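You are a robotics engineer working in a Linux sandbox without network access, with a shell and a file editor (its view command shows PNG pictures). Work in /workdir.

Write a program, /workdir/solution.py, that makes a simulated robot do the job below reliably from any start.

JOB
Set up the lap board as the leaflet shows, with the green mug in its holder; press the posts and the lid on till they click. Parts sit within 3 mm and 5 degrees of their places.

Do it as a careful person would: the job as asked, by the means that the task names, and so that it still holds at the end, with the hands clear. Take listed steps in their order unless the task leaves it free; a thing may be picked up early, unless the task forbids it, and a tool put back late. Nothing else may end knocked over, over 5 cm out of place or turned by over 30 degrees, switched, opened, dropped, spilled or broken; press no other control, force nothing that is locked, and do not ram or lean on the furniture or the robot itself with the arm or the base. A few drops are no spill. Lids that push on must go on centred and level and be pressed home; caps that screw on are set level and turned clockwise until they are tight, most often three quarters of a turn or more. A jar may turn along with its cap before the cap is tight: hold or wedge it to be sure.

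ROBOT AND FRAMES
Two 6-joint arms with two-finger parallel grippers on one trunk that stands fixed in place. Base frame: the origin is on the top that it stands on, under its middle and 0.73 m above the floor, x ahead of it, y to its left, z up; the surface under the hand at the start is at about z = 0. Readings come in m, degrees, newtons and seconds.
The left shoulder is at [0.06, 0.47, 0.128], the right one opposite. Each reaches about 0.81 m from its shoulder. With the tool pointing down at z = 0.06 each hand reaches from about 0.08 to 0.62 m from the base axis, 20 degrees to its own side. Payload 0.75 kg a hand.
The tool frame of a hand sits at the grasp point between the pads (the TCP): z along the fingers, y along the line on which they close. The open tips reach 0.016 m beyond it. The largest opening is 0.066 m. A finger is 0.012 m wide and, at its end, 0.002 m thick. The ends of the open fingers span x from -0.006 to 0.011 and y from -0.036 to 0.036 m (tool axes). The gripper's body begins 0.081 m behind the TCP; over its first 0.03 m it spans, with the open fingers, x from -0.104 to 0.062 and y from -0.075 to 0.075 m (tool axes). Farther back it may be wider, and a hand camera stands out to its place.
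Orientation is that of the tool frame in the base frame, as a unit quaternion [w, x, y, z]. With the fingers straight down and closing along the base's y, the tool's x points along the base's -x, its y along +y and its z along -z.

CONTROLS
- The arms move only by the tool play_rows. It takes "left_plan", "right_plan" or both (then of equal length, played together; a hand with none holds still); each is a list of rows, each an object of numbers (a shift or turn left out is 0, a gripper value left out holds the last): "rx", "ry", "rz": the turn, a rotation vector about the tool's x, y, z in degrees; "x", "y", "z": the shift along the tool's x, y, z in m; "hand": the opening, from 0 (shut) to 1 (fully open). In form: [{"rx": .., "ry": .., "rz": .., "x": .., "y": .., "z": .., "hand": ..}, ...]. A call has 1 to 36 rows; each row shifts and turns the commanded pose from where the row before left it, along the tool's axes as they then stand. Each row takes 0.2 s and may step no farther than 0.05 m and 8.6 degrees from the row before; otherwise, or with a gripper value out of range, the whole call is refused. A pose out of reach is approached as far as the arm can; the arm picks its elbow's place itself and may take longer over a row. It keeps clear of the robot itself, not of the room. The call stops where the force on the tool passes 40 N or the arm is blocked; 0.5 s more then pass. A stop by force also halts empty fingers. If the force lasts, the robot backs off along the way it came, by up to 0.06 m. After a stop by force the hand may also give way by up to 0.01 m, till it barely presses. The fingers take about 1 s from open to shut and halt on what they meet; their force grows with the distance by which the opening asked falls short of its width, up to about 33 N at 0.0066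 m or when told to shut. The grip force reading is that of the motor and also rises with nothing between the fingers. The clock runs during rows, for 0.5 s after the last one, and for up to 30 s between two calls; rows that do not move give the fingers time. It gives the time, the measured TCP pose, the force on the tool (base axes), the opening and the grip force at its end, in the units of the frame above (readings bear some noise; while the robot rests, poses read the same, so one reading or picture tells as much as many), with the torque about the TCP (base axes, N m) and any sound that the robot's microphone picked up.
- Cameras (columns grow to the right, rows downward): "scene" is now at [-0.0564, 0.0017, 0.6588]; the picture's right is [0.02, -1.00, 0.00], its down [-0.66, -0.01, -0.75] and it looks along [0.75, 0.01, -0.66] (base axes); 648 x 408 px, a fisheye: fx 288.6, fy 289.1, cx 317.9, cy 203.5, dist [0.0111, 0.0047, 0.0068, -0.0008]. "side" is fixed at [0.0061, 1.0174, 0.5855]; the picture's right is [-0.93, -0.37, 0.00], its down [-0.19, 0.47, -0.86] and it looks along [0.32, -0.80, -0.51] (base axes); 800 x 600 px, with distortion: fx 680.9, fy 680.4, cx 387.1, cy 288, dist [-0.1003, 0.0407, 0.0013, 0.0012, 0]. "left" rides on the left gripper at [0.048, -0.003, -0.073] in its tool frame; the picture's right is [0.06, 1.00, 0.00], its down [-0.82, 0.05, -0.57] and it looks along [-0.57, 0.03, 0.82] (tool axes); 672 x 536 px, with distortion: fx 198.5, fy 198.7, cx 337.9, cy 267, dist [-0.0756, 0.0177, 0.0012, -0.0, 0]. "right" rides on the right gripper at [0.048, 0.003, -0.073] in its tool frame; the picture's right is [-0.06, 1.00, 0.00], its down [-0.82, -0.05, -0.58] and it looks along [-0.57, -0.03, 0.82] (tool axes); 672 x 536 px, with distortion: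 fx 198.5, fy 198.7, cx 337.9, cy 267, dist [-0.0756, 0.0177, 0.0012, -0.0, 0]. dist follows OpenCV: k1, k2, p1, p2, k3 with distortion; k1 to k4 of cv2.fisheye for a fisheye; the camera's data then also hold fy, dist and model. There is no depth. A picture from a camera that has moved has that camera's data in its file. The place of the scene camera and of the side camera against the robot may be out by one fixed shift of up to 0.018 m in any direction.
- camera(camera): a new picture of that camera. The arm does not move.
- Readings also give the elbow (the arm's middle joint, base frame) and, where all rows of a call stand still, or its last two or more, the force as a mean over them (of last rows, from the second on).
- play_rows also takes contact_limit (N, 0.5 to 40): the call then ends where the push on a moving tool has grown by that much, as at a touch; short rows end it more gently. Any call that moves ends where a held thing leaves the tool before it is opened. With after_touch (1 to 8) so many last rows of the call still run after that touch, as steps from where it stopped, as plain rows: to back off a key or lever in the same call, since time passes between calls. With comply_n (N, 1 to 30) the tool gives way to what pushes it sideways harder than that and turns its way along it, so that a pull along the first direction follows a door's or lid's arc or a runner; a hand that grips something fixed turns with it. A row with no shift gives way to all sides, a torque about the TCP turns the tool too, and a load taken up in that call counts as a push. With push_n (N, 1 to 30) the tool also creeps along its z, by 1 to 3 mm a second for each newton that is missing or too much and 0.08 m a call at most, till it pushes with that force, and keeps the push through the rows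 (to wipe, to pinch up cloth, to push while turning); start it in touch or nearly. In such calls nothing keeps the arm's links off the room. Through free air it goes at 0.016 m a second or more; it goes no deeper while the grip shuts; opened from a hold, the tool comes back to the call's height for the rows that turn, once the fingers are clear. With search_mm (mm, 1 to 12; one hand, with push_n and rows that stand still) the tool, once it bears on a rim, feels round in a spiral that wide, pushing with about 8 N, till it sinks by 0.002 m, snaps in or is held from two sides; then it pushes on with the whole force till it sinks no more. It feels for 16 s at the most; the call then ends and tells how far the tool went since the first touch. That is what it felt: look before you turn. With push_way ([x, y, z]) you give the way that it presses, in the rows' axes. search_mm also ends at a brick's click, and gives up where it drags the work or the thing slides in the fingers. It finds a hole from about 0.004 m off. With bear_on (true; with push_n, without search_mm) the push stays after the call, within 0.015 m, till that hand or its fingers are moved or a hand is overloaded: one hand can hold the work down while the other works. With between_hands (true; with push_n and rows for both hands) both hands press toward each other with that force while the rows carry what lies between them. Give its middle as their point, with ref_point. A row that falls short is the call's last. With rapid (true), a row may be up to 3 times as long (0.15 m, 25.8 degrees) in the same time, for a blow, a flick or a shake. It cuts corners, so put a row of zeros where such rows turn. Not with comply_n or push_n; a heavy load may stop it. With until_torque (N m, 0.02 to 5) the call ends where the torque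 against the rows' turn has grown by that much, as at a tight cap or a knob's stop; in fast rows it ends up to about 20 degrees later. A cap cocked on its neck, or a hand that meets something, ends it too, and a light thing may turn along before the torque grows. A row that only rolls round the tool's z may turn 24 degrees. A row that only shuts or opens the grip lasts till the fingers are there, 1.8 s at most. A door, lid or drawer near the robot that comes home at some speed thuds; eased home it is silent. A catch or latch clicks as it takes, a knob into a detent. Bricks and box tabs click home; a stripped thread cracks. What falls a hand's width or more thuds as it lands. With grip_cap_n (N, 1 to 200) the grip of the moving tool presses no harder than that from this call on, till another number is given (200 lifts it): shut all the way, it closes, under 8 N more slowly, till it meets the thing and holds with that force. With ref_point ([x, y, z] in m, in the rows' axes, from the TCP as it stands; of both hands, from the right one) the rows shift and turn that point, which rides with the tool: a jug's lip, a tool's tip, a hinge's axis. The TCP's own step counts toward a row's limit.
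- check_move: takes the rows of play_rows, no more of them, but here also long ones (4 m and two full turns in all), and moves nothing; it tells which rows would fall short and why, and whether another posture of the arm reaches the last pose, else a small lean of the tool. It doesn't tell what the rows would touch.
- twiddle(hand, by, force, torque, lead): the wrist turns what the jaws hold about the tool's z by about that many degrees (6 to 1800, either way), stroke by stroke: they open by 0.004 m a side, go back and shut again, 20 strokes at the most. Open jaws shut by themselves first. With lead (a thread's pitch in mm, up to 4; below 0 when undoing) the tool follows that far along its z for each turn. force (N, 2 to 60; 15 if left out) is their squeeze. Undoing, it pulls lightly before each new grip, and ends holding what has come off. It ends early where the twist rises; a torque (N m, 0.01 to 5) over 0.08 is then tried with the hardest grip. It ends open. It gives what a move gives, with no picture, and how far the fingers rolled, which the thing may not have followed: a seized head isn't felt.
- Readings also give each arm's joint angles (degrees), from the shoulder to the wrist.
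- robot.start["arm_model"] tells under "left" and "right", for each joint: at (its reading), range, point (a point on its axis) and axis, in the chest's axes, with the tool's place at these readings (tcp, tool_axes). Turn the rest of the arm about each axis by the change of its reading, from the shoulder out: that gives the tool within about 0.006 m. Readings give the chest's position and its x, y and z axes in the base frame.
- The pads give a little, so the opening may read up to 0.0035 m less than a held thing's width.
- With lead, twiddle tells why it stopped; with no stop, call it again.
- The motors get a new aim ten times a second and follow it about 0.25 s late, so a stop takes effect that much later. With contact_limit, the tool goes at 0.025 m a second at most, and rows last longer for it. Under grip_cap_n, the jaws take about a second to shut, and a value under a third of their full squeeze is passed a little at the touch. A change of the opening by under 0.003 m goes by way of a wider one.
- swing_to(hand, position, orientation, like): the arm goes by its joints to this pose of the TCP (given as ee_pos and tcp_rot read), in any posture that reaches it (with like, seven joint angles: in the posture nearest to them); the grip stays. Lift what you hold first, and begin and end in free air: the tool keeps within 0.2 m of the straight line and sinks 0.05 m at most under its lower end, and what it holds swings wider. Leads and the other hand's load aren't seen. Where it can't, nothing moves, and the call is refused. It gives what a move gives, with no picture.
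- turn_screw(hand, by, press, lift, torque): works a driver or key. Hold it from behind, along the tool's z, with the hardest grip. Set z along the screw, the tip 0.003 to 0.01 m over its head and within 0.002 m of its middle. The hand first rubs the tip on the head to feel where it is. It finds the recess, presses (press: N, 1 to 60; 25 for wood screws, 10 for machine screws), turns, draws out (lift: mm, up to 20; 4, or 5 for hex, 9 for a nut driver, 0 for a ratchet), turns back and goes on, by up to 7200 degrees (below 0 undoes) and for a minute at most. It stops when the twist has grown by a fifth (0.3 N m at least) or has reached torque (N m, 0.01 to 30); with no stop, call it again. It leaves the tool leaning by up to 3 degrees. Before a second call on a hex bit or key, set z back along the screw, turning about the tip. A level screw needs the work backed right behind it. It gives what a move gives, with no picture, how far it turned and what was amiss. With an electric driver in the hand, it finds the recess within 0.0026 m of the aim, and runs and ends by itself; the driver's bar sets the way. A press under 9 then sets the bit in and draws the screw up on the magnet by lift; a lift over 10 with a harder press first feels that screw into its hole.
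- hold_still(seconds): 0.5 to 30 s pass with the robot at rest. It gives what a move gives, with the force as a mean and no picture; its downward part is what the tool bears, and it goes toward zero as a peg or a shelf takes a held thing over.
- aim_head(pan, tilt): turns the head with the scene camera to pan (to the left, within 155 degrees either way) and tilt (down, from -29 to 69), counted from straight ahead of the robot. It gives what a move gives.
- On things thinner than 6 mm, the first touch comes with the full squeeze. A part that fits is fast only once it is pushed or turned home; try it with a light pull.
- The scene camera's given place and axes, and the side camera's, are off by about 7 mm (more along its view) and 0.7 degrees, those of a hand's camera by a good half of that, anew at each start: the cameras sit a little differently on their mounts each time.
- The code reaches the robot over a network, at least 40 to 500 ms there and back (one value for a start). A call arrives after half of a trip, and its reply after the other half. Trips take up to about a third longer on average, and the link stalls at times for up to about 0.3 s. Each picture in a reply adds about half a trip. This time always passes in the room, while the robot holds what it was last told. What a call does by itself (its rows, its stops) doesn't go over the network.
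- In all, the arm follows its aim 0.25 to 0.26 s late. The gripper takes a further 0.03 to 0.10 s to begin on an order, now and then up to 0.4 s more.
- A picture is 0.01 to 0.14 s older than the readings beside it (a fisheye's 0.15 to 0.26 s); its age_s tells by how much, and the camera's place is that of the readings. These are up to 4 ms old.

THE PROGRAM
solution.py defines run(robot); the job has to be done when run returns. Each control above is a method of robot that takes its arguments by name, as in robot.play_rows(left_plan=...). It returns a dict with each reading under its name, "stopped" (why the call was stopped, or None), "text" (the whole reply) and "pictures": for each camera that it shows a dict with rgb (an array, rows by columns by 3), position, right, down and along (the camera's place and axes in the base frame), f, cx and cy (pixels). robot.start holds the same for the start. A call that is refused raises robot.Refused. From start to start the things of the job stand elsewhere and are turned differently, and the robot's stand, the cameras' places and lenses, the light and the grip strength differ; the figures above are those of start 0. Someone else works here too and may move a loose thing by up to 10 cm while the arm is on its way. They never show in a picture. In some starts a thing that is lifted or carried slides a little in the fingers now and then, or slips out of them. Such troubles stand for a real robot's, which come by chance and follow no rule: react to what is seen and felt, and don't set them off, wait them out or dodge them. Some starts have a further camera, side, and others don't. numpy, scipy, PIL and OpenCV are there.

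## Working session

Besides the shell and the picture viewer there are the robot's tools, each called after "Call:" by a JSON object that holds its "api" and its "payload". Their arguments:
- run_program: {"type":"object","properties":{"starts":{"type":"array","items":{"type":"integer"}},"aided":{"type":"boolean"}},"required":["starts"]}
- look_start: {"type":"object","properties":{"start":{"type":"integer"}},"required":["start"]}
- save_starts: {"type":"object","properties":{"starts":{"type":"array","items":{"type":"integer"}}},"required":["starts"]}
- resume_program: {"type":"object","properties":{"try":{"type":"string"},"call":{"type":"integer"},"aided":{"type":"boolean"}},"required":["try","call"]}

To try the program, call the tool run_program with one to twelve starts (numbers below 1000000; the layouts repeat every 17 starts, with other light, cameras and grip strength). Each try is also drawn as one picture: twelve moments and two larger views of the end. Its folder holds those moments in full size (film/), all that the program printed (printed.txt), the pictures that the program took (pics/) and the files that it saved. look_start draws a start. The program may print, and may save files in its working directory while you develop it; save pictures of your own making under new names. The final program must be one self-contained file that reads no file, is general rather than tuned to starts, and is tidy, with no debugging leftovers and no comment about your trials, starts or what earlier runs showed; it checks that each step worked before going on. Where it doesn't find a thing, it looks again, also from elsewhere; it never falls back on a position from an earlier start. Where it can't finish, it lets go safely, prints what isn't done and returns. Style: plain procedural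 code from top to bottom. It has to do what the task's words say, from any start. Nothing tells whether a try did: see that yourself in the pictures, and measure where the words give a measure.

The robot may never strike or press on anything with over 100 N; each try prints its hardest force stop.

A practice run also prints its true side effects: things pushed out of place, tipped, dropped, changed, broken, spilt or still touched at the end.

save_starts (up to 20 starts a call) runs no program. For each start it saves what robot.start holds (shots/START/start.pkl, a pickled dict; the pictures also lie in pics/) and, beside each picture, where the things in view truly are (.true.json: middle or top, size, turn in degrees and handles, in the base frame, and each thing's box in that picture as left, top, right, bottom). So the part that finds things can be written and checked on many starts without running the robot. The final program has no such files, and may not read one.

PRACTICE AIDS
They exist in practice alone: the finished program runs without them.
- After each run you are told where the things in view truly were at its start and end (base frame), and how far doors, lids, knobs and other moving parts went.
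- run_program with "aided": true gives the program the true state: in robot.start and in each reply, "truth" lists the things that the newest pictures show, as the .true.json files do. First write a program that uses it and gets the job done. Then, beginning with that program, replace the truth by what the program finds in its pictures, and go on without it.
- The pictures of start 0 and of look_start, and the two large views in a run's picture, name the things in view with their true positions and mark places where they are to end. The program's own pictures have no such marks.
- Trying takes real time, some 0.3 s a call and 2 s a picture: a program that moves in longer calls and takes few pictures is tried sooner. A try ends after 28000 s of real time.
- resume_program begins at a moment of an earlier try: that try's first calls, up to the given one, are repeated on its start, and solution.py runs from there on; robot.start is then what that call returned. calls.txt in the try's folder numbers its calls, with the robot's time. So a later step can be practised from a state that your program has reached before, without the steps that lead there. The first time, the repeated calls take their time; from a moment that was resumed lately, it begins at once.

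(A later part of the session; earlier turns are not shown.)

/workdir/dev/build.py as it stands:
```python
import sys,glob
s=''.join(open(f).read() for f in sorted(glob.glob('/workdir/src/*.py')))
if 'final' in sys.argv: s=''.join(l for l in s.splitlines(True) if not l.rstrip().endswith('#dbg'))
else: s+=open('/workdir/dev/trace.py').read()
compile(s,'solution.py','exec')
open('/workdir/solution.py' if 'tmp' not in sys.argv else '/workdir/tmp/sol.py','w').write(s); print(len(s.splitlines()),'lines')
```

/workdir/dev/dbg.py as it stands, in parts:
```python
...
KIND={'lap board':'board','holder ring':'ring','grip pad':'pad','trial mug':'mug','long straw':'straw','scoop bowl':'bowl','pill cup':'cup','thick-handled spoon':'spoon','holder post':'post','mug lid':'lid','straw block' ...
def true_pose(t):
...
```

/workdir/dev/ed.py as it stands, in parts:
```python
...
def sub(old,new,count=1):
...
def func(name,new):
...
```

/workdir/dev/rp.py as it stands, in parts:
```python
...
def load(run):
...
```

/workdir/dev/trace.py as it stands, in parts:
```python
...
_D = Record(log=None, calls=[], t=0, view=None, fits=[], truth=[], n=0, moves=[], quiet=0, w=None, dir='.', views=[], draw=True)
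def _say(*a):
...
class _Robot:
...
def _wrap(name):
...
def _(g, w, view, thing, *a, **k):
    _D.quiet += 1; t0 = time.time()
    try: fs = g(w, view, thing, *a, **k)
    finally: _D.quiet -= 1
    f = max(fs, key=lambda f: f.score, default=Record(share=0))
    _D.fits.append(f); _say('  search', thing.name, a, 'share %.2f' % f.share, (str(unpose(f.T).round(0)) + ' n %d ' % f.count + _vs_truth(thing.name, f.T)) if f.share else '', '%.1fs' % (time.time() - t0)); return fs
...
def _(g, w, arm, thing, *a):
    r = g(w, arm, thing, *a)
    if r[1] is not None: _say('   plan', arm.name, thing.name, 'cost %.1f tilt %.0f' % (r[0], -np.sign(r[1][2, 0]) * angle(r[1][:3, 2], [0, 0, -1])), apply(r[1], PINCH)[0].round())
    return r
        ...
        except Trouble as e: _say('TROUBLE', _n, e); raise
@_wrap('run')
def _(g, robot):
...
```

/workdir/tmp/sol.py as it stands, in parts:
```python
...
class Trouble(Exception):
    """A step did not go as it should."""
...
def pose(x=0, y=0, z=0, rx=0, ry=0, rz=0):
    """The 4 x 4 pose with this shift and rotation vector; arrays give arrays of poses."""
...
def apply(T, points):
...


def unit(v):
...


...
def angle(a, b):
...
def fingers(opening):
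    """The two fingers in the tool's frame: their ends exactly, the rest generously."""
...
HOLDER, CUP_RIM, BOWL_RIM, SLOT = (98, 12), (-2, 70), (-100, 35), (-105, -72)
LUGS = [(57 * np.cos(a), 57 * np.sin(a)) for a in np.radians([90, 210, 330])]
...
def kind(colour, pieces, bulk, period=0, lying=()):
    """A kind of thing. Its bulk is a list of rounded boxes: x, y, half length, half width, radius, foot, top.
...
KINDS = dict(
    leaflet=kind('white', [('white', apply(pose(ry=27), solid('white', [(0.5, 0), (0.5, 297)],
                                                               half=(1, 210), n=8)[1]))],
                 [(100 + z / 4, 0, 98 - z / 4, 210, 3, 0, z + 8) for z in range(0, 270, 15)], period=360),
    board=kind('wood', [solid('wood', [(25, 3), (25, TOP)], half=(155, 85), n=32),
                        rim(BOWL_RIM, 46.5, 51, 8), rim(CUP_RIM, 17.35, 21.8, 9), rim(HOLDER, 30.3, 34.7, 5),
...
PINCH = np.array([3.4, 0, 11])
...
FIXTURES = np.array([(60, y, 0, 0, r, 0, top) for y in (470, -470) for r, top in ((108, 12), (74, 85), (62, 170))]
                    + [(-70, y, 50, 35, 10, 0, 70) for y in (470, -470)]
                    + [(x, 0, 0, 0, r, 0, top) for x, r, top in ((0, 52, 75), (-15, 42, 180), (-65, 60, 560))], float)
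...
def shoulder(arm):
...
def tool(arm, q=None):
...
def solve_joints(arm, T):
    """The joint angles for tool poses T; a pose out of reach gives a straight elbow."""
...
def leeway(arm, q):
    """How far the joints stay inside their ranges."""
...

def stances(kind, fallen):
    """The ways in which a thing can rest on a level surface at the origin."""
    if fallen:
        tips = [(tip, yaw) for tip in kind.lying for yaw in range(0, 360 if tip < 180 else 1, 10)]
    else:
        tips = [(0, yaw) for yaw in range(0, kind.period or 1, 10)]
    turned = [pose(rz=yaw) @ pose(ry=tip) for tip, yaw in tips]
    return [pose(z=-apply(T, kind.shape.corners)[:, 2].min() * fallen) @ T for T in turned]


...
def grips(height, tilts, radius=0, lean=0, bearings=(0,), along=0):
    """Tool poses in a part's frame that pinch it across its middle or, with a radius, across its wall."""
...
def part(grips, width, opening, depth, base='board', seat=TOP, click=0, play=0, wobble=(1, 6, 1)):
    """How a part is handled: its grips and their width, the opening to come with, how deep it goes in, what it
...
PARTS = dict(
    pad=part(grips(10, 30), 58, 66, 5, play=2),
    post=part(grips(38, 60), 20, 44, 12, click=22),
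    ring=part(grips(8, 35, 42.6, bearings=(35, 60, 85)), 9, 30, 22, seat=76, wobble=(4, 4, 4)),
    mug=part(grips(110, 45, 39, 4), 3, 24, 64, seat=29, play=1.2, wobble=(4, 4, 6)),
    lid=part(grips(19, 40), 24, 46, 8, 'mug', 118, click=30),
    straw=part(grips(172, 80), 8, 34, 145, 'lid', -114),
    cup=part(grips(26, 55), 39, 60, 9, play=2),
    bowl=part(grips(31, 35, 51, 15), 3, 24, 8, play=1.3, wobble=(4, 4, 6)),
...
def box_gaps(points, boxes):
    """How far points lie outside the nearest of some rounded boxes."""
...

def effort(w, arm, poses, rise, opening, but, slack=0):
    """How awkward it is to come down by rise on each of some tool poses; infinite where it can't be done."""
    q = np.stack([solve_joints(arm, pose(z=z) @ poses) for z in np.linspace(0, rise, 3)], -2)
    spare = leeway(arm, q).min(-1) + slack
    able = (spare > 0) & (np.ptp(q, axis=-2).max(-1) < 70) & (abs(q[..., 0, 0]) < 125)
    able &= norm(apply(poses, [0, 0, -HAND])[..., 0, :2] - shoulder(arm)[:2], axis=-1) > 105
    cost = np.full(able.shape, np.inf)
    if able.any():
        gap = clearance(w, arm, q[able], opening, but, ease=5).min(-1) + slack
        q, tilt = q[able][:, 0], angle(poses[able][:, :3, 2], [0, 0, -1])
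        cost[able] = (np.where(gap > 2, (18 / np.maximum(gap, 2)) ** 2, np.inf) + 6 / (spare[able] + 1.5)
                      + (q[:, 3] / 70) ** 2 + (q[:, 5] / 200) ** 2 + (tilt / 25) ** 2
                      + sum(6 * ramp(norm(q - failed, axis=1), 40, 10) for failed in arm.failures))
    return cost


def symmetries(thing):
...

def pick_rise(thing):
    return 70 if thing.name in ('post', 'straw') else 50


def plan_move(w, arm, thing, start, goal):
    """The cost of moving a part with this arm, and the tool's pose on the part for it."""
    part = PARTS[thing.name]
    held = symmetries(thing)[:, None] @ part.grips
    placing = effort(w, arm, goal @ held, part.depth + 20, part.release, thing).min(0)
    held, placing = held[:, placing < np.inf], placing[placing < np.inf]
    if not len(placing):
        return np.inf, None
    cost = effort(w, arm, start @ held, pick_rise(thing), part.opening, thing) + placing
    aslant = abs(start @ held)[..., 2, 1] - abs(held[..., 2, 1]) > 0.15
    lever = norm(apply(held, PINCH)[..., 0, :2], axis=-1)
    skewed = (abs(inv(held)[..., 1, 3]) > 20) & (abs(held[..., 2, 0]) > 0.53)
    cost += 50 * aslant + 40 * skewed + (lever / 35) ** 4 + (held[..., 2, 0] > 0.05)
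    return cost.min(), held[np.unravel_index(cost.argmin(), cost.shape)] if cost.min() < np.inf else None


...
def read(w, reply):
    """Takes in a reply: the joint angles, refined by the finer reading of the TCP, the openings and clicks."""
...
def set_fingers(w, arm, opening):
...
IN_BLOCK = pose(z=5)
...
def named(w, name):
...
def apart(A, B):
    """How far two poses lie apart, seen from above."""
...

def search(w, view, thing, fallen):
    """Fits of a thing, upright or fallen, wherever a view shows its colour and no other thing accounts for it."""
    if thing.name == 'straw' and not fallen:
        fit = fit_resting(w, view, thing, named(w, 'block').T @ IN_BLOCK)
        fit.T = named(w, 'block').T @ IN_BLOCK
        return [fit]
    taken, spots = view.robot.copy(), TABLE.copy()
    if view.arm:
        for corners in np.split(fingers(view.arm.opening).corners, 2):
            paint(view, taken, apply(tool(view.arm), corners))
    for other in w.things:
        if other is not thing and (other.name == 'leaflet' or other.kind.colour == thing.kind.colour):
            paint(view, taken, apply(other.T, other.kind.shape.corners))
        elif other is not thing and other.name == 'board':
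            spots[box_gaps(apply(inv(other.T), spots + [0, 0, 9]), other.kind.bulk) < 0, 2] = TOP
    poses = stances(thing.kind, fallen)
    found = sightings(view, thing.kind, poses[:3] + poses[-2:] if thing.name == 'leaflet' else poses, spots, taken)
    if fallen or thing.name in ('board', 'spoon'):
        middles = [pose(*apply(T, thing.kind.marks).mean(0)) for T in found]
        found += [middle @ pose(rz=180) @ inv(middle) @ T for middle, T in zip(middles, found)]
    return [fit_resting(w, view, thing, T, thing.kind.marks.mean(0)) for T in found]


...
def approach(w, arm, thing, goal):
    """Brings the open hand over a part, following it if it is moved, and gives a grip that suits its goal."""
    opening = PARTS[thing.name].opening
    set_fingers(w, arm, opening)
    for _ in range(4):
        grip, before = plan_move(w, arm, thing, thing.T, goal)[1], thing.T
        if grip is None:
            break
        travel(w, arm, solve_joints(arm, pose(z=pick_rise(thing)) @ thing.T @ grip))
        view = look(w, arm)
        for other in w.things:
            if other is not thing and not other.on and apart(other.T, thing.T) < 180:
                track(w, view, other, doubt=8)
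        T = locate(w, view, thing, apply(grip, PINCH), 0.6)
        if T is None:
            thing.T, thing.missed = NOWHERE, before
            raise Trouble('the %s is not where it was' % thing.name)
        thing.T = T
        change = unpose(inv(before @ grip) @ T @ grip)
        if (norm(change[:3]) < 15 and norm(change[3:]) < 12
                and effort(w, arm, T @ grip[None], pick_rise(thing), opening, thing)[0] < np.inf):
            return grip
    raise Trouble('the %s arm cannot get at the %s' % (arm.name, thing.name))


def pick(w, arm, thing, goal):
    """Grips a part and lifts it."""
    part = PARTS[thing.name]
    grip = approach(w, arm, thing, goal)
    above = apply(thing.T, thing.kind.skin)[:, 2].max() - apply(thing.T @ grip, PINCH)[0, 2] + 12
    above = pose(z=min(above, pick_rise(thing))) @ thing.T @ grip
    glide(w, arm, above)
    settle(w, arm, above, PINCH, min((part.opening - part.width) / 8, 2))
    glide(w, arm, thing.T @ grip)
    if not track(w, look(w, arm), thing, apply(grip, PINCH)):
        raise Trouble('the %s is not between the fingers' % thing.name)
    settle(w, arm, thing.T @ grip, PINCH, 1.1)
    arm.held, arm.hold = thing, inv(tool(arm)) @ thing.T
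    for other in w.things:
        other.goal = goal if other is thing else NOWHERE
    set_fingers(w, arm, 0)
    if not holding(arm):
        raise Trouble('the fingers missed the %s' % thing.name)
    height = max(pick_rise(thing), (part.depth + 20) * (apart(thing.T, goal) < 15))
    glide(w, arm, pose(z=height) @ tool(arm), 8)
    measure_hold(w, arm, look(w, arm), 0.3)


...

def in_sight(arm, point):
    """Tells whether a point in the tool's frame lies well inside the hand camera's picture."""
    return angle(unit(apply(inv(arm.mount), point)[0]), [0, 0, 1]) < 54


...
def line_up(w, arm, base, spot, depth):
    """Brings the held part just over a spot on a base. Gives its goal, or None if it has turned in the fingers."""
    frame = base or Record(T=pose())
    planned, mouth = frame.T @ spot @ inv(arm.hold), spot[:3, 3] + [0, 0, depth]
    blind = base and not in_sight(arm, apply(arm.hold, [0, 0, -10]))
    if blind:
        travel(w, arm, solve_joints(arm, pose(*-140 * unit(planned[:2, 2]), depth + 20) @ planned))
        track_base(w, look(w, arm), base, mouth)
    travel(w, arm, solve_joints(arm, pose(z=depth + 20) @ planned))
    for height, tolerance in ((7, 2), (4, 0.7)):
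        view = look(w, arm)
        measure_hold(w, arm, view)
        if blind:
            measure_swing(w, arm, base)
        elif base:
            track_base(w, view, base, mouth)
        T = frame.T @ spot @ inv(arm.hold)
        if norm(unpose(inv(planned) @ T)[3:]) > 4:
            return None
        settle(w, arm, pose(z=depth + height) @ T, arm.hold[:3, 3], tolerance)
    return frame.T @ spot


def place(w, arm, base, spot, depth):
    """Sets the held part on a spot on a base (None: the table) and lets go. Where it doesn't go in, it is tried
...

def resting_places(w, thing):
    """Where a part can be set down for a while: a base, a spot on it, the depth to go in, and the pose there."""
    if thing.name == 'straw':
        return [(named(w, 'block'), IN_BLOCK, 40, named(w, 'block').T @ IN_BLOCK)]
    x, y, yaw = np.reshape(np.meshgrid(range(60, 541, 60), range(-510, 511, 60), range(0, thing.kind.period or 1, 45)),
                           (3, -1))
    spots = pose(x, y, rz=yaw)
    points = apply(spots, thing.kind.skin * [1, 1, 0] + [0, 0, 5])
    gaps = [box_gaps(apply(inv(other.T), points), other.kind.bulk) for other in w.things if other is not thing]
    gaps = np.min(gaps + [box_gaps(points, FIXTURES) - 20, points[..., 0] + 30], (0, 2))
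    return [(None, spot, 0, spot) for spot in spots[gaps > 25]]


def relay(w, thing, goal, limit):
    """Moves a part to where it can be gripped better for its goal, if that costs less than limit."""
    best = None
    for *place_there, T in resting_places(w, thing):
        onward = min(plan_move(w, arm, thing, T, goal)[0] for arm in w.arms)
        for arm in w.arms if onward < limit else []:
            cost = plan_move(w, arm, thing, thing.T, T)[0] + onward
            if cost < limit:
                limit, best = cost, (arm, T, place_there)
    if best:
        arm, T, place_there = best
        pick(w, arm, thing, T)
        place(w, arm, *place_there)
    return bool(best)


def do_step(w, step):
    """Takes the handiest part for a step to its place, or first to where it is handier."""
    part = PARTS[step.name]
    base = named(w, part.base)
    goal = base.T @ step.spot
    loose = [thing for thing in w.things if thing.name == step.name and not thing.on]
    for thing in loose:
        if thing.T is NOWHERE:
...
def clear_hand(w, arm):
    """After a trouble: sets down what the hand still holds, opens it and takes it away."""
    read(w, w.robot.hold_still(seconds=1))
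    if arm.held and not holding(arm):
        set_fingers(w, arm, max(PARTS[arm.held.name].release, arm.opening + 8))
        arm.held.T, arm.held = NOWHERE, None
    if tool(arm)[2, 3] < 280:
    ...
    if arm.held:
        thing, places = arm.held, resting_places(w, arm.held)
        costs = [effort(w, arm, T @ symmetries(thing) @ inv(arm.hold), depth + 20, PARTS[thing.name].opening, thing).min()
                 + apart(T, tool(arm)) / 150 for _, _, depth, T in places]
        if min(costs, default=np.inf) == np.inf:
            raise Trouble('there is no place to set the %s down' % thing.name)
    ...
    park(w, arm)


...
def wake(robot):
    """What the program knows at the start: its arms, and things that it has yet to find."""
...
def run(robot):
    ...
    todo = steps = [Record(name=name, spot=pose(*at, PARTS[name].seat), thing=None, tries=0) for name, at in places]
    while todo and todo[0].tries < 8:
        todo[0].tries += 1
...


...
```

```bash
cd /workdir && cp -r src tmp/src_011 && cat > tmp/e1.py <<'EOF'
exec(open('/workdir/dev/ed.py').read())
sub("post=part(grips(38, 60)","post=part(grips(38, 90)")
sub("straw=part(grips(172, 80)","straw=part(grips(172, 90)")
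sub("cup=part(grips(26, 55)","cup=part(grips(26, 140)")
sub('''def effort(w, arm, poses, rise, opening, but, slack=0):
    """How awkward it is to come down by rise on each of some tool poses; infinite where it can't be done."""
    q = np.stack([solve_joints(arm, pose(z=z) @ poses) for z in np.linspace(0, rise, 3)], -2)
''','''def effort(w, arm, poses, rise, opening, but, slack=0):
    """How awkward it is to come down by rise on each of some tool poses; infinite where it can't be done.
    A lying straw is so thin that the fingertips must be let go down to the table."""
    heights = np.linspace(7 * (but.name == 'straw'), rise, 3)
    q = np.stack([solve_joints(arm, pose(z=z) @ poses) for z in heights], -2)
''')
func('in_sight','')
sub('''def plan_move(w, arm''','''def in_sight(arm, hold):
    """Tells whether the hand camera sees the foot of a part that is held in this way."""
    return angle(unit(apply(inv(arm.mount) @ hold, [0, 0, -10])[..., 0, :]), [0, 0, 1]) < 54


def plan_move(w, arm''')
sub("    cost += 50 * aslant + 40 * skewed + (lever / 35) ** 4 + (held[..., 2, 0] > 0.05)\n",
    "    cost += 50 * aslant + 40 * skewed + 8 * ~in_sight(arm, inv(held)) + (lever / 35) ** 4 + (held[..., 2, 0] > 0.05)\n")
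sub('''    grip = approach(w, arm, thing, goal)
    above = apply(thing.T, thing.kind.skin)[:, 2].max() - apply(thing.T @ grip, PINCH)[0, 2] + 12
''','''    grip = approach(w, arm, thing, goal)
    heights = apply(thing.T, thing.kind.shape.corners)[:, 2]
    tips = apply(thing.T @ grip, fingers(part.width).corners)[:, 2].min()
    grip = inv(thing.T) @ pose(z=np.clip(heights.min() + 0.5 - tips, 0, 4)) @ thing.T @ grip
    above = heights.max() - apply(thing.T @ grip, PINCH)[0, 2] + 12
''')
func('resting_places','''
def resting_places(w, thing, lying):
    """Where a part can stand or lie for a while: a base, a spot on it, the depth to go in, and the pose there."""
    if thing.name == 'straw' and not lying:
        return [(named(w, 'block'), IN_BLOCK, 40, named(w, 'block').T @ IN_BLOCK)]
    x, y = np.reshape(np.meshgrid(range(60, 541, 60), range(-510, 511, 60)), (2, -1, 1))
    spots = (pose(x, y) @ np.reshape(stances(thing.kind, lying)[:36:4], (-1, 4, 4))).reshape(-1, 4, 4)
    points = apply(spots, thing.kind.skin) * [1, 1, 0] + [0, 0, 5]
    gaps = [box_gaps(apply(inv(other.T), points), other.kind.bulk) for other in w.things if other is not thing]
    gaps = np.min(gaps + [box_gaps(points, FIXTURES) - 20, points[..., 0] + 30], (0, 2))
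    return [(None, spot, 0, spot) for spot in sorted(spots[gaps > 25], key=lambda spot: apart(spot, thing.T))]
''')
func('relay','''
def relay(w, thing, goal, limit):
    """Moves a part to where it can be gripped better for its goal, if that costs less than limit.
    A fallen part may have to be laid down another way before it can be stood up."""
    best, stands = None, [(goal, np.inf)]
    places = resting_places(w, thing, False) + (resting_places(w, thing, True) if thing.T[2, 2] < 0.7 else [])
    for *place_there, T in places:
        lying = T[2, 2] < 0.7
        if lying and limit < 35:
            break
        ends = [(goal, 0)] + lying * [min(stands, key=lambda stand: apart(stand[0], T) + stand[1])]
        onward = min(plan_move(w, arm, thing, T, end)[0] + rest for arm in w.arms for end, rest in ends)
        stands += [] if lying else [(T, onward + 5)]
        for arm in w.arms if onward < limit else []:
            cost = plan_move(w, arm, thing, thing.T, T)[0] + onward + 5 * lying
            if cost < limit:
                limit, best = cost, (arm, T, place_there)
    if best:
        arm, T, place_there = best
        pick(w, arm, thing, T)
        place(w, arm, *place_there)
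    return bool(best)
''')
sub('''        thing, places = arm.held, resting_places(w, arm.held)
        costs = [effort(w, arm, T @ symmetries(thing) @ inv(arm.hold), depth + 20, PARTS[thing.name].opening, thing).min()
                 + apart(T, tool(arm)) / 150 for _, _, depth, T in places]
''','''        thing, grips = arm.held, symmetries(arm.held) @ inv(arm.hold)
        places = resting_places(w, thing, False) + resting_places(w, thing, True)
        costs = [effort(w, arm, T @ grips, depth + 20, PARTS[thing.name].opening, thing).min()
                 + apart(T, tool(arm)) / 150 - 50 * T[2, 2] for _, _, depth, T in places]
''')
sub("todo[0].tries < 8","todo[0].tries < 10")
EOF
python tmp/e1.py && python dev/build.py tmp && cat dev/rp.py && cat tmp/t14.py
```

```text
1469 lines
"""Helpers to rebuild the views of a run: exec this file."""
import sys,pickle,glob; sys.path.insert(0,'/workdir/dev')
for f in sorted(glob.glob('/workdir/src/*.py')): exec(compile(open(f).read(),f,'exec'))
exec(open('/workdir/dev/dbg.py').read())
np.set_printoptions(suppress=True, linewidth=220, precision=2)
_R={}
def load(run):
    if run not in _R: _R.clear(); _R[run]=pickle.load(open(f'/workdir/runs/{run}/calls.pkl','rb'))+pickle.load(open(f'/workdir/runs/{run}/data.pkl','rb'))
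    return _R[run]
def rebuild(run,n):
    start,calls,moves,views=load(run); v=next(v for v in views if v['n']==n)
    w=Record(things=[Record(name=k,kind=KINDS[k],T=T,on=None,goal=NOWHERE,missed=NOWHERE) for k,T in v['things']],arms=[Record(**{'stand':pose(),'failures':[],**a}) for a in v['arms']])
    arm=next((a for a in w.arms if a.name==v['arm']),None)
    for a in w.arms:
        if a.held: a.held=min([t for t in w.things if t.name==a.held],key=lambda t:norm(t.T[:3,3]-tool(a)[:3,3]))
    p=dict(calls[n-1][2]['pictures'][v['arm'] or 'scene']); p['rgb']=cv2.imdecode(p['rgb'],1)
    balls=[np.concatenate(e) for e in zip(*[arm_balls(o,joints(o),o.opening) for o in w.arms if o is not arm])]
    view=make_view(p,v['T'],balls,arm)
    return w,arm,view,v
import sys,pickle; sys.path.insert(0,'dev')
for f in 'a_base b_things c_arm d_vision e_plan'.split(): exec(open(f'src/{f}.py').read())
exec(open('dev/dbg.py').read())
for st in range(17):
    TR={}
    for cam in ('scene','left','right'):
        for t in json.load(open(f'shots/{st}/pics/000_{cam}.true.json'))['things']:
            if t['name'] in KIND: TR[tuple(t['centre'])]=true_pose(t)
    w=Record(things=[Record(name=k,kind=KINDS[k],T=T) for k,T in TR.values()]);arms=[Record(name=h,offsets=np.zeros(6),failures=[],stand=pose()) for h in SIDES]
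    B=[t for t in w.things if t.name=='board'][0].T;out=[];t0=time.time()
    for name,at,z in [('pad',HOLDER,18)]+[('post',np.add(HOLDER,l),18) for l in sorted(LUGS,key=lambda l:-norm(apply(B,[*np.add(HOLDER,l),0])-shoulder(arms[0])))]+[('ring',HOLDER,75),('mug',HOLDER,29),('lid',HOLDER,147),('straw',HOLDER,33),('cup',CUP_RIM,18),('bowl',BOWL_RIM,18),('spoon',SLOT,18)]:
        goal=B@pose(*at,z)
        R=[(*plan_move(w,a,t,t.T,goal),a,t) for t in w.things if t.name==name and not hasattr(t,'done') for a in arms]
        if not R: out.append(name+'?');continue
        c,g,a,t=min(R,key=lambda r:r[0]);t.T=goal;t.done=1
        out.append('%s:%s'%(name,'XXXXX' if c==np.inf else '%s%+d(%.0f)'%(a.name[0],-np.sign(g[2,0])*angle(g[:3,2],[0,0,-1]).round(),c)))
    print(st,apply(B,[*HOLDER,0])[0,:2].round(),' '.join(out),'%.0fs'%(time.time()-t0))
```

```bash
cd /workdir && export OMP_NUM_THREADS=1 OPENBLAS_NUM_THREADS=1 && python - <<'EOF'
exec(open('/workdir/dev/ed.py').read())
sub("not in_sight(arm, apply(arm.hold, [0, 0, -10]))","not in_sight(arm, arm.hold)")
EOF
cat > tmp/t20.py <<'EOF'
"""Plans the recovery of toppled parts."""
import sys,pickle,time; sys.path.insert(0,'dev')
exec(open('dev/rp.py').read())
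def pick(w,arm,thing,goal):
    c,g=plan_move(w,arm,thing,thing.T,goal)
    if g is None: raise Trouble('no')
    w.log.append('%s%+d(%.0f)%s'%(arm.name[0],-np.sign(g[2,0])*angle(g[:3,2],[0,0,-1]).round(),c,'L' if goal[2,2]<.7 else 'U')); thing.T=goal
def place(w,arm,base,spot,depth): return spot
def inspect(*a): pass
for st in map(int,sys.argv[2:]):
    rng=np.random.default_rng(st); s0=pickle.load(open(f'shots/{st%17}/start.pkl','rb'))
    TR={}
    for cam in ('scene','left','right'):
        for t in json.load(open(f'shots/{st%17}/pics/000_{cam}.true.json'))['things']:
            if t['name'] in KIND: TR[tuple(t['centre'])]=true_pose(t)
    w=wake(Record(start=s0,aim_head=lambda **k:0)); w.things=[Record(name=k,kind=KINDS[k],T=T,on=None) for k,T in TR.values()]
    if not any(t.name=='block' for t in w.things): w.things.append(Record(name='block',kind=KINDS['block'],T=named(w,'straw').T@pose(z=-5),on=None))
    for name,at in [('pad',HOLDER)]+[('post',np.add(HOLDER,l)) for l in sorted(LUGS,key=lambda l:-norm(apply(named(w,'board').T,[*np.add(HOLDER,l),0])-shoulder(w.arms[0])))]+[('ring',HOLDER),('mug',HOLDER),('lid',(0,0)),('straw',(0,0)),('cup',CUP_RIM)]:
        step=Record(name=name,spot=pose(*at,PARTS[name].seat),thing=None)
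        loose=[t for t in w.things if t.name==name and not t.on]
        if not loose: continue
        t=loose[0]
        if name in sys.argv[1].split(','):
            for o in loose[1:]: o.on=1
            for k in range(300):
                R=pose(rz=rng.uniform(0,360))@pose(ry=t.kind.lying[0]); R=pose(z=-apply(R,t.kind.shape.corners)[:,2].min())@R
                T=pose(*t.T[:2,3]+rng.normal(0,10+k/3,2))@R
                if min(box_gaps(apply(inv(o.T)@T,t.kind.skin),o.kind.bulk).min() for o in w.things if o is not t)>0 and box_gaps(apply(T,t.kind.skin),FIXTURES).min()>0: break
            t.T=T; w.log=[]; t0=time.time()
            try:
                while not step.thing and len(w.log)<6: do_step(w,step)
            except Trouble: w.log.append('FAIL')
            a=w.arms[0 if T[1,3]>0 else 1]; d=T[:3,3]-shoulder(a)
            print(st,name,T[:2,3].round(),'r %.0f rel yaw %.0f'%(norm(d[:2]),(np.degrees(np.arctan2(T[1,2],T[0,2])-np.arctan2(d[1],d[0]))+180)%360-180),*w.log,'%.0fs'%(time.time()-t0),flush=True)
            for o in loose[1:]: o.on=None
        t.T=named(w,PARTS[name].base).T@step.spot; t.on=1
EOF
(timeout 560 python tmp/t20.py post,straw,cup,mug 0 1 2 3 4 5 6 7 8 > tmp/o1.txt 2>&1 & timeout 560 python tmp/t20.py post,straw,cup,mug 9 10 11 12 13 14 15 16 > tmp/o2.txt 2>&1; wait); cat tmp/o1.txt tmp/o2.txt
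```

```text
Traceback (most recent call last):
  File "/workdir/tmp/t20.py", line 31, in <module>
    while not step.thing and len(w.log)<6: do_step(w,step)
                                           ~~~~~~~^^^^^^^^
  File "/workdir/src/h_work.py", line 257, in do_step
    if cost < 40 or not relay(w, thing, goal, cost - 15):
                        ~~~~~^^^^^^^^^^^^^^^^^^^^^^^^^^^
  File "/workdir/src/h_work.py", line 231, in relay
    ends = [(goal, 0)] + lying * [min(stands, key=lambda stand: apart(stand[0], T) + stand[1])]
                         ~~~~~~^~~~~~~~~~~~~~~~~~~~~~~~~~~~~~~~~~~~~~~~~~~~~~~~~~~~~~~~~~~~~~~~
TypeError: can't multiply sequence by non-int of type 'numpy.bool'
Traceback (most recent call last):
  File "/workdir/tmp/t20.py", line 31, in <module>
    while not step.thing and len(w.log)<6: do_step(w,step)
                                           ~~~~~~~^^^^^^^^
  File "/workdir/src/h_work.py", line 257, in do_step
    if cost < 40 or not relay(w, thing, goal, cost - 15):
                        ~~~~~^^^^^^^^^^^^^^^^^^^^^^^^^^^
  File "/workdir/src/h_work.py", line 231, in relay
    ends = [(goal, 0)] + lying * [min(stands, key=lambda stand: apart(stand[0], T) + stand[1])]
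                         ~~~~~~^~~~~~~~~~~~~~~~~~~~~~~~~~~~~~~~~~~~~~~~~~~~~~~~~~~~~~~~~~~~~~~~
TypeError: can't multiply sequence by non-int of type 'numpy.bool'
```

```bash
cd /workdir && export OMP_NUM_THREADS=1 OPENBLAS_NUM_THREADS=1 && python - <<'EOF'
exec(open('/workdir/dev/ed.py').read())
sub('''        ends = [(goal, 0)] + lying * [min(stands, key=lambda stand: apart(stand[0], T) + stand[1])]
        onward = min(plan_move(w, arm, thing, T, end)[0] + rest for arm in w.arms for end, rest in ends)
        stands += [] if lying else [(T, onward + 5)]
''','''        ends = [(goal, 0)] + sorted(stands, key=lambda stand: apart(stand[0], T) + stand[1])[:int(lying)]
        onward = min(plan_move(w, arm, thing, T, end)[0] + rest for arm in w.arms for end, rest in ends)
        if not lying:
            stands.append((T, onward + 5))
''')
sub("best, stands = None, [(goal, np.inf)]","best, stands = None, []")
EOF
(timeout 560 python tmp/t20.py post,straw,cup,mug 0 1 2 3 4 5 6 7 8 > tmp/o1.txt 2>&1 & timeout 560 python tmp/t20.py post,straw,cup,mug 9 10 11 12 13 14 15 16 > tmp/o2.txt 2>&1; wait); cat tmp/o1.txt tmp/o2.txt
```

```text
0 post [192. 396.] r 151 rel yaw -101 FAIL 387s
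9 post [279. 459.] r 220 rel yaw -44 FAIL 333s
9 post [136. 123.] r 355 rel yaw -3 l+55(11)U 1s
9 post [164. 294.] r 204 rel yaw 9 l+55(11)U 1s
9 mug [ 177. -340.] r 175 rel yaw 109 r+30(10)U 1s
9 straw [ 368. -402.] r 316 rel yaw -137 r-50(11)U 0s
9 cup [449. 355.] r 405 rel yaw -94 l+45(8)U 1s
10 post [266. 480.] r 206 rel yaw -19 l+55(10)U 1s
10 post [ 91. 189.] r 282 rel yaw 138 l+55(11)U 1s
10 post [ 63. 252.] r 218 rel yaw -23 l+70(15)U 1s
```

```bash
cd /workdir && export OMP_NUM_THREADS=1 OPENBLAS_NUM_THREADS=1 && python - <<'EOF'
exec(open('/workdir/dev/ed.py').read())
sub('''def pick_rise(thing):''','''def fallen(T):
    return T[2, 2] < 0.7


def pick_opening(thing, T):
    """A fallen part may lie close to others, and a touch can't tip it."""
    return PARTS[thing.name].release if fallen(T) else PARTS[thing.name].opening


def pick_rise(thing):''')
sub("pick_rise(thing), part.opening, thing) + placing","pick_rise(thing), pick_opening(thing, start), thing) + placing")
sub('''    opening = PARTS[thing.name].opening
    set_fingers(w, arm, opening)''','''    opening = pick_opening(thing, thing.T)
    set_fingers(w, arm, opening)''')
sub("min((part.opening - part.width) / 8, 2))","np.clip((arm.opening - part.width) / 8, 1, 2))")
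sub("def stances(kind, fallen):","def stances(kind, lying):")
sub("    if fallen:\n        tips","    if lying:\n        tips")
sub(".min() * fallen) @ T",".min() * lying) @ T")
sub("def search(w, view, thing, fallen):","def search(w, view, thing, lying):")
sub("upright or fallen, wherever","upright or lying, wherever")
sub("'straw' and not fallen:","'straw' and not lying:")
sub("stances(thing.kind, fallen)","stances(thing.kind, lying)")
sub("if fallen or thing.name in","if lying or thing.name in")
func('relay','''
def relay(w, thing, goal, limit):
    """Moves a part to where it can be gripped better for its goal, if that costs less than limit.
    A fallen part may have to be laid down another way before it can be stood up."""
    best, stands = None, []
    least = min(plan_move(w, arm, thing, thing.T, thing.T)[0] for arm in w.arms)
    for *place_there, T in resting_places(w, thing, False) + resting_places(w, thing, True):
        if fallen(T) and (limit <= least + 30 or not fallen(thing.T)):
            break
        ends = [(goal, 0)] + sorted(stands, key=lambda stand: apart(stand[0], T) + stand[1])[:int(fallen(T))]
        onward = min(plan_move(w, arm, thing, T, end)[0] + rest for arm in w.arms for end, rest in ends)
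        if not fallen(T):
            stands.append((T, onward + 5))
        for arm in w.arms if onward < limit else []:
            cost = plan_move(w, arm, thing, thing.T, T)[0] + onward + 5 * fallen(T)
            if cost < limit:
                limit, best = cost, (arm, T, place_there)
    if best:
        arm, T, place_there = best
        pick(w, arm, thing, T)
        place(w, arm, *place_there)
    return bool(best)
''')
EOF
(timeout 560 python tmp/t20.py post,straw,cup,mug 0 1 2 3 4 5 6 7 8 > tmp/o1.txt 2>&1 & timeout 560 python tmp/t20.py post,straw,cup,mug 9 10 11 12 13 14 15 16 > tmp/o2.txt 2>&1; wait); cat tmp/o1.txt tmp/o2.txt
```

```text
0 post [192. 396.] r 151 rel yaw -101 FAIL 54s
0 post [197. 214.] r 291 rel yaw 68 l-90(79)L l+55(11)U 56s
0 post [398. 306.] r 376 rel yaw -116 l-90(57)L l+75(22)U 63s
0 mug [ 397. -169.] r 452 rel yaw -65 r-30(13)U 1s
0 straw [ 334. -307.] r 319 rel yaw 128 r-90(75)U 1s
0 cup [491. 399.] r 437 rel yaw 8 l+55(9)U 1s
1 post [193. 323.] r 198 rel yaw -128 l-90(117)L l+65(12)U 42s
1 post [ 97. 246.] r 227 rel yaw 62 l+55(11)U 0s
1 post [134. 367.] r 127 rel yaw -8 l+50(10)U 1s
1 mug [ 416. -433.] r 358 rel yaw 4 FAIL 31s
1 straw [ 261. -485.] r 202 rel yaw -79 r-50(11)U 0s
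1 cup [515. 259.] r 502 rel yaw 48 l+60(14)U 1s
2 post [409. 195.] r 444 rel yaw 132 FAIL 45s
2 post [170. 175.] r 314 rel yaw 103 l+65(12)U 1s
2 post [568. 307.] r 533 rel yaw 85 l+50(13)U 1s
2 mug [ 177. -309.] r 199 rel yaw 102 r+30(10)U 1s
2 straw [ 381. -320.] r 354 rel yaw 137 r-50(12)U 0s
2 cup [149. 354.] r 146 rel yaw -126 FAIL 58s
3 post [201. 347.] r 187 rel yaw 72 FAIL 50s
3 post [568. 356.] r 521 rel yaw -138 l+55(11)U 1s
3 post [229. 384.] r 189 rel yaw -161 l+90(62)L l+55(11)U 51s
3 mug [ 395. -370.] r 350 rel yaw 24 FAIL 35s
3 straw [ 195. -215.] r 289 rel yaw 45 l-70(13)U 0s
3 cup [296. 542.] r 247 rel yaw 62 l+40(8)U 1s
4 post [277. 422.] r 223 rel yaw -8 l+55(10)U 1s
4 post [458. 272.] r 444 rel yaw 56 l+55(11)U 1s
4 post [159. 367.] r 143 rel yaw -25 l+55(10)U 1s
4 mug [ 505. -310.] r 473 rel yaw 176 r+45(109)U 32s
4 straw [ 309. -343.] r 280 rel yaw 155 r-90(120)U 1s
4 cup [180. 231.] r 268 rel yaw -107 l-25(15)U 1s
9 post [279. 459.] r 220 rel yaw -44 l-90(99)L l+50(10)U 41s
9 post [136. 123.] r 355 rel yaw -3 l+55(11)U 0s
9 post [164. 294.] r 204 rel yaw 9 l+55(11)U 1s
9 mug [ 177. -340.] r 175 rel yaw 109 r+30(10)U 0s
9 straw [ 368. -402.] r 316 rel yaw -137 r-50(11)U 0s
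9 cup [449. 355.] r 405 rel yaw -94 l+45(8)U 1s
10 post [266. 480.] r 206 rel yaw -19 l+55(10)U 1s
10 post [ 91. 189.] r 282 rel yaw 138 l+55(11)U 1s
10 post [ 63. 252.] r 218 rel yaw -23 l+70(15)U 1s
10 mug [ 352. -362.] r 312 rel yaw -173 r-45(57)U 34s
10 straw [ 433. -371.] r 385 rel yaw 150 r-55(12)U 0s
10 cup [429. 274.] r 418 rel yaw -170 l+60(13)U 1s
11 post [450. 344.] r 409 rel yaw 64 l+50(11)U 0s
11 post [142. 276.] r 211 rel yaw 77 l+60(11)U 1s
11 post [339. 420.] r 284 rel yaw 35 l+60(11)U 1s
11 mug [ 488. -291.] r 464 rel yaw -159 r-30(20)U 1s
11 straw [ 320. -391.] r 272 rel yaw -73 r-50(11)U 0s
11 cup [372. 302.] r 354 rel yaw -94 l+50(11)U 1s
12 post [490. 327.] r 453 rel yaw 109 FAIL 31s
12 post [214. 553.] r 175 rel yaw 36 l+55(10)U 1s
12 post [258. 503.] r 201 rel yaw -128 l+90(3)L l+55(10)U 34s
12 mug [ 391. -395.] r 339 rel yaw -64 r+30(11)U 0s
12 straw [ 350. -280.] r 347 rel yaw -107 r-60(12)U 0s
12 cup [517. 392.] r 464 rel yaw -71 l+45(8)U 1s
13 post [232. 338.] r 217 rel yaw -11 l+65(14)U 0s
13 post [512. 214.] r 520 rel yaw 124 l+50(11)U 0s
13 post [116.  -6.] r 467 rel yaw 138 FAIL 54s
13 mug [ 360. -330.] r 332 rel yaw -31 r+45(50)U 21s
13 straw [ 432. -437.] r 373 rel yaw 97 r-85(17)U 0s
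13 cup [ 89. 143.] r 328 rel yaw -20 l+95(2)L l+45(8)U 61s
14 post [417. 335.] r 382 rel yaw -40 l-60(20)U 0s
14 post [191. 245.] r 260 rel yaw 9 l+65(76)U 42s
14 post [504. 210.] r 515 rel yaw -55 l-90(11)L l+55(11)U 48s
14 mug [  78. -182.] r 289 rel yaw 120 FAIL 25s
14 straw [ 345. -441.] r 287 rel yaw 137 r-70(13)U 0s
14 cup [379. 437.] r 320 rel yaw -150 l+45(9)U 1s
15 post [390. 334.] r 357 rel yaw -88 l-90(58)L l+50(10)U 45s
15 post [626. 225.] r 617 rel yaw 40 FAIL 38s
15 post [202.  22.] r 470 rel yaw -29 r+60(13)U 1s
15 mug [ 420. -298.] r 399 rel yaw -34 FAIL 26s
15 straw [ 392. -423.] r 335 rel yaw -10 r+75(21)U 0s
```

```bash
cd /workdir && export OMP_NUM_THREADS=1 OPENBLAS_NUM_THREADS=1 && python - <<'EOF'
exec(open('/workdir/dev/ed.py').read())
sub('''    cost = effort(w, arm, start @ held, pick_rise(thing), pick_opening(thing, start), thing) + placing
''','''    slack = 4 * np.clip(len(arm.failures) - 1, 0, 2) * (start is thing.T and fallen(start))
    cost = effort(w, arm, start @ held, pick_rise(thing), pick_opening(thing, start), thing, slack) + placing
''')
sub('''"""The cost of moving a part with this arm, and the tool's pose on the part for it."""''',
'''"""The cost of moving a part with this arm, and the tool's pose on the part for it.
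    When a fallen part can't be had otherwise, the fingers may wedge in beside it."""''')
sub("spare = leeway(arm, q).min(-1) + slack","spare = leeway(arm, q).min(-1) + min(slack, 3)")
sub('''        if (norm(change[:3]) < 15 and norm(change[3:]) < 12
                and effort(w, arm, T @ grip[None], pick_rise(thing), opening, thing)[0] < np.inf):
''','''        if (norm(change[:3]) < 15 and norm(change[3:]) < 12
                and effort(w, arm, T @ grip[None], pick_rise(thing), opening, thing, 8 * fallen(T))[0] < np.inf):
''')
s=open('dev/trace.py').read()
s=s.replace("@_wrap('run')","""_DROP = {}
def _slip(w, arm, mode):
    t = arm.held
    if t and not hasattr(t, 'fate'):
        p = _DROP.get(t.name, _DROP.get('all', 0)); t.fate = _D.rng.choice(['lift', 'way'], p=[1 - _DROP.get('way', 0), _DROP.get('way', 0)]) if _D.rng.random() < p else None
    if t and t.fate == mode: t.fate = None; return True
def _open(w, arm):
    _say('INJECTED DROP', arm.held.name, (tool(arm) @ arm.hold)[:3, 3].round()); set_fingers(w, arm, arm.opening + 9); set_fingers(w, arm, 0)
@_wrap('follow')
def _(g, w, arm, way, *a, **k):
    if _DROP and len(way) > 6 and _slip(w, arm, 'lift' if a else 'way'):
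        n = int(len(way) * (_D.rng.uniform(.6, .95) if a else _D.rng.uniform(.1, .8))) + 1; n = min(n, len(way) - 1); g(w, arm, way[:n], *a, **k); _open(w, arm); way = way[n:]
    g(w, arm, way, *a, **k)
@_wrap('run')""")
s=s.replace("t0 = time.time()\n    try: g(_Robot(robot))","t0 = time.time(); _D.rng = np.random.default_rng(int(robot.start['pictures']['scene']['rgb'].sum()))\n    try: g(_Robot(robot))")
s=s.replace("    if r[1] is not None: _say('   plan'","    if r[1] is not None and sys._getframe(2).f_code.co_name == 'approach': _say('   plan'")
open('dev/trace.py','w').write(s)
s=open('dev/build.py').read()
s=s.replace("compile(s,","for a in sys.argv:\n    if a.startswith('drop='): s=s.replace('_DROP = {}','_DROP = dict(%s)'%a[5:].replace(':','='))\ncompile(s,")
open('dev/build.py','w').write(s)
EOF
(timeout 560 python dev/mock.py 12 drop:post:90 drop:straw:90 drop:cup:82.6 > tmp/m5.txt 2>&1 & sleep 3; timeout 560 python dev/mock.py 0 drop:post:90 drop:straw:90 drop:mug:85.6 > tmp/m1.txt 2>&1; wait; tail -n 20 tmp/m5.txt; tail -n 20 tmp/m1.txt)
```

```text
1493 lines
Trouble: a held thing left the tool
Trouble: a held thing left the tool
Trouble: the left arm cannot get at the straw
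Trouble: there is no clear way for the right arm
Trouble: the fingers missed the straw
Trouble: the straw does not go into its place
Trouble: the fingers missed the straw
Trouble: the straw does not go into its place
Trouble: the straw does not go into its place
Trouble: the straw does not go into its place
Trouble: the straw does not go into its place
Trouble: the straw does not go into its place
Not done: straw, cup, bowl, spoon
12 sim 2027 s calls 1578 pics 206 NOT PLACED: ['straw', 'bowl', 'cup', 'spoon'] collisions 27
1493 lines
Trouble: a held thing left the tool
Trouble: the fingers missed the post
Trouble: the fingers missed the post
Trouble: the fingers missed the post
Trouble: the fingers missed the post
Trouble: the fingers missed the post
Trouble: the fingers missed the post
Trouble: the fingers missed the post
Trouble: the fingers missed the post
Trouble: the fingers missed the post
Trouble: the fingers missed the post
Trouble: the fingers missed the post
Not done: post, ring, mug, lid, straw, cup, bowl, spoon
0 sim 437 s calls 373 pics 70 NOT PLACED: ['ring', 'mug', 'straw', 'bowl', 'cup', 'spoon', 'post', 'lid'] collisions 0
```

```bash
cd /workdir && grep -nE "EVENT|TROUBLE pick|TROUBLE place|plan |RELAY|search (post|straw) \(True" tmp/mock0/log.txt | head -12; n=$(grep -n "TROUBLE pick the fingers missed" tmp/mock0/log.txt | head -1 | cut -d: -f1); sed -n "$((n-16)),${n}p" tmp/mock0/log.txt | cut -c1-180; grep -nE "EVENT|TROUBLE pick|TROUBLE place|plan |RELAY|search (post|straw) \(True" tmp/mock12/log.txt | tail -n +10 | head -30| cut -c1-180
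```

```text
136:[52 66]    plan right pad cost 1.8 tilt 0 [ 0.  0. 10.]
210:[91 109]    plan left post cost 0.7 tilt 0 [ 0.  0. 38.]
224:[100 118] EVENT ['drop', 'post', '90']
226:[101 119] TROUBLE pick a held thing left the tool
253:[109 126]   search post (True,) share 0.98 [357. 286.  10. -16.  89.  16.] n 27 ERR [16.1  5.8 -0. ] yaw 0.0 tilt 90.0/0 z 0 0.3s
257:[110 127]    plan left post cost 0.9 tilt 0 [ 0. -0. 38.]
322:[143 166]    plan left post cost 1.3 tilt 0 [ 0.  0. 38.]
388:[179 205]    plan left post cost 12.0 tilt 60 [ 0.  0. 38.]
404:[190 216] TROUBLE pick the fingers missed the post
431:[197 224]   search post (True,) share 0.98 [357. 286.  10. -16.  89.  16.] n 27 ERR [16.1  5.8 -0. ] yaw 0.0 tilt 90.0/0 z 0 0.3s
435:[198 225]    plan left post cost 12.1 tilt -50 [ 0.  0. 38.]
451:[209 239] TROUBLE pick the fingers missed the post
[179 205]    plan left post cost 12.0 tilt 60 [ 0.  0. 38.]
[180 208]     move l 10 at [391.6 298.   79.7] miss [-1.4 -1.6 -0.1] [-0.19 -0.07  0.2  -0.2  -0.06  0.14] F [0 0 0] open 30.0
[182 208] LOOK left v182
[182 208]   fit bowl share 1.00 n 154 moved [ 0.9 -0.3  0.4 -0.   0.1 -1.5] ERR [-0.5 -0.4  0.4] yaw 0.0 tilt 0.1/0 z 0
[182 208]   fit cup share 1.00 n 61 moved [-0.  -0.1  0.1  0.   0.   0.1] ERR [-1.4 -1.1  0.1] yaw 0.0 tilt 0.0/0 z 0
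[182 208]   fit post share 0.95 n 126 moved [ 3.2  1.3 -0.7  0.  -0.  -0.2] ERR [19.3  7.1 -0.7] yaw 0.0 tilt 90.0/0 z 0
[183 210]     move l 5 at [397.5 301.5  31.1] miss [ 1.3  0.7 -0.5] [ 0.11  0.1  -0.13  0.09 -0.11 -0.16] F [0 0 0] open 30.0
[184 211]     move l 2 at [397.3 301.7  31.2] miss [ 0.8  0.8 -0.6] [ 0.02  0.01 -0.01  0.24 -0.19 -0.11] F [0 0 0] open 30.0
[185 212]     move l 2 at [395.8 300.1  32.4] miss [-0.7 -0.9  0.6] [ 0.02  0.01 -0.   -0.33  0.18 -0.03] F [0 0 0] open 30.0
[185 212]    settle 2 miss [-0.4 -0.7  0.8] [-0.4  0.5  0.3] bias [ 0.12  0.17 -0.04 -0.09 -0.12 -0.01]
[186 214]     move l 3 at [396.7 300.3  11.2] miss [ 0.5 -0.5  1.4] [ 0.05 -0.04 -0.21 -0.19  0.27  0.07] F [0 0 0] open 30.0
[188 214] LOOK left v188
[188 214]   fit post share 0.89 n 153 moved [ 0.   0.  -1.6  0.1 -0.2 -0. ] ERR [19.3  7.1 -1.6] yaw 0.0 tilt 89.8/0 z 0
[189 215]     move l 2 at [396.5 300.6  10.1] miss [ 0.2 -0.2  0. ] [ 0.06 -0.09  0.13 -0.16 -0.21 -0.02] F [0 0 0] open 30.0
[189 215]    settle 1 miss [ 0.3 -0.3  0.3] [-0.2 -0.1  0.2] bias [ 0.16  0.13 -0.07 -0.22 -0.1   0.01]
[190 216]    fingers (0,) -> 0.0 0
[190 216] TROUBLE pick the fingers missed the post
515:[248 286]    plan right mug cost 6.1 tilt 30 [ -0. -39. 110.]
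595:[291 332]    plan left lid cost 11.6 tilt 20 [ 0.  0. 19.]
710:[347 395]    plan right straw cost 13.8 tilt -55 [  0.  -0. 172.]
722:[355 405] EVENT ['drop', 'straw', '90']
724:[356 406] TROUBLE pick a held thing left the tool
746:[364 416]   search straw (True,) share 1.00 [ 451. -263.    4.  -40.   84.   40.] n 82 ERR [-1.3 -0.3  0. ] yaw 0.0 tilt 90.0/0 z 0 0.4s
752:[364 416] RELAY straw
757:[365 417] TROUBLE pick the left arm cannot get at the straw
780:[369 419] RELAY straw
784:[370 420]    plan right straw cost 85.0 tilt 90 [  0.   0. 172.]
809:[383 435] TROUBLE place there is no clear way for the right arm
866:[412 471]    plan right straw cost 13.9 tilt -55 [  0.   0. 172.]
880:[422 484] TROUBLE pick the fingers missed the straw
910:[430 495]    plan right straw cost 13.8 tilt -55 [  0.   0. 172.]
1130:[597 719] TROUBLE place the straw does not go into its place
1183:[623 759]    plan right straw cost 13.8 tilt -55 [  0.   0. 172.]
1196:[632 769] TROUBLE pick the fingers missed the straw
1226:[640 778]    plan right straw cost 14.0 tilt -55 [  0.   0. 172.]
1447:[808 1008] TROUBLE place the straw does not go into its place
1497:[831 1046]    plan right straw cost 13.9 tilt -55 [  0.   0. 172.]
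1716:[996 1258] TROUBLE place the straw does not go into its place
1767:[1019 1287]    plan right straw cost 14.0 tilt -55 [  0.   0. 172.]
1982:[1180 1495] TROUBLE place the straw does not go into its place
2033:[1203 1524]    plan right straw cost 13.9 tilt -55 [  0.   0. 172.]
2257:[1373 1742] TROUBLE place the straw does not go into its place
2308:[1396 1771]    plan right straw cost 14.0 tilt -55 [  0.   0. 172.]
2524:[1559 1991] TROUBLE place the straw does not go into its place
```

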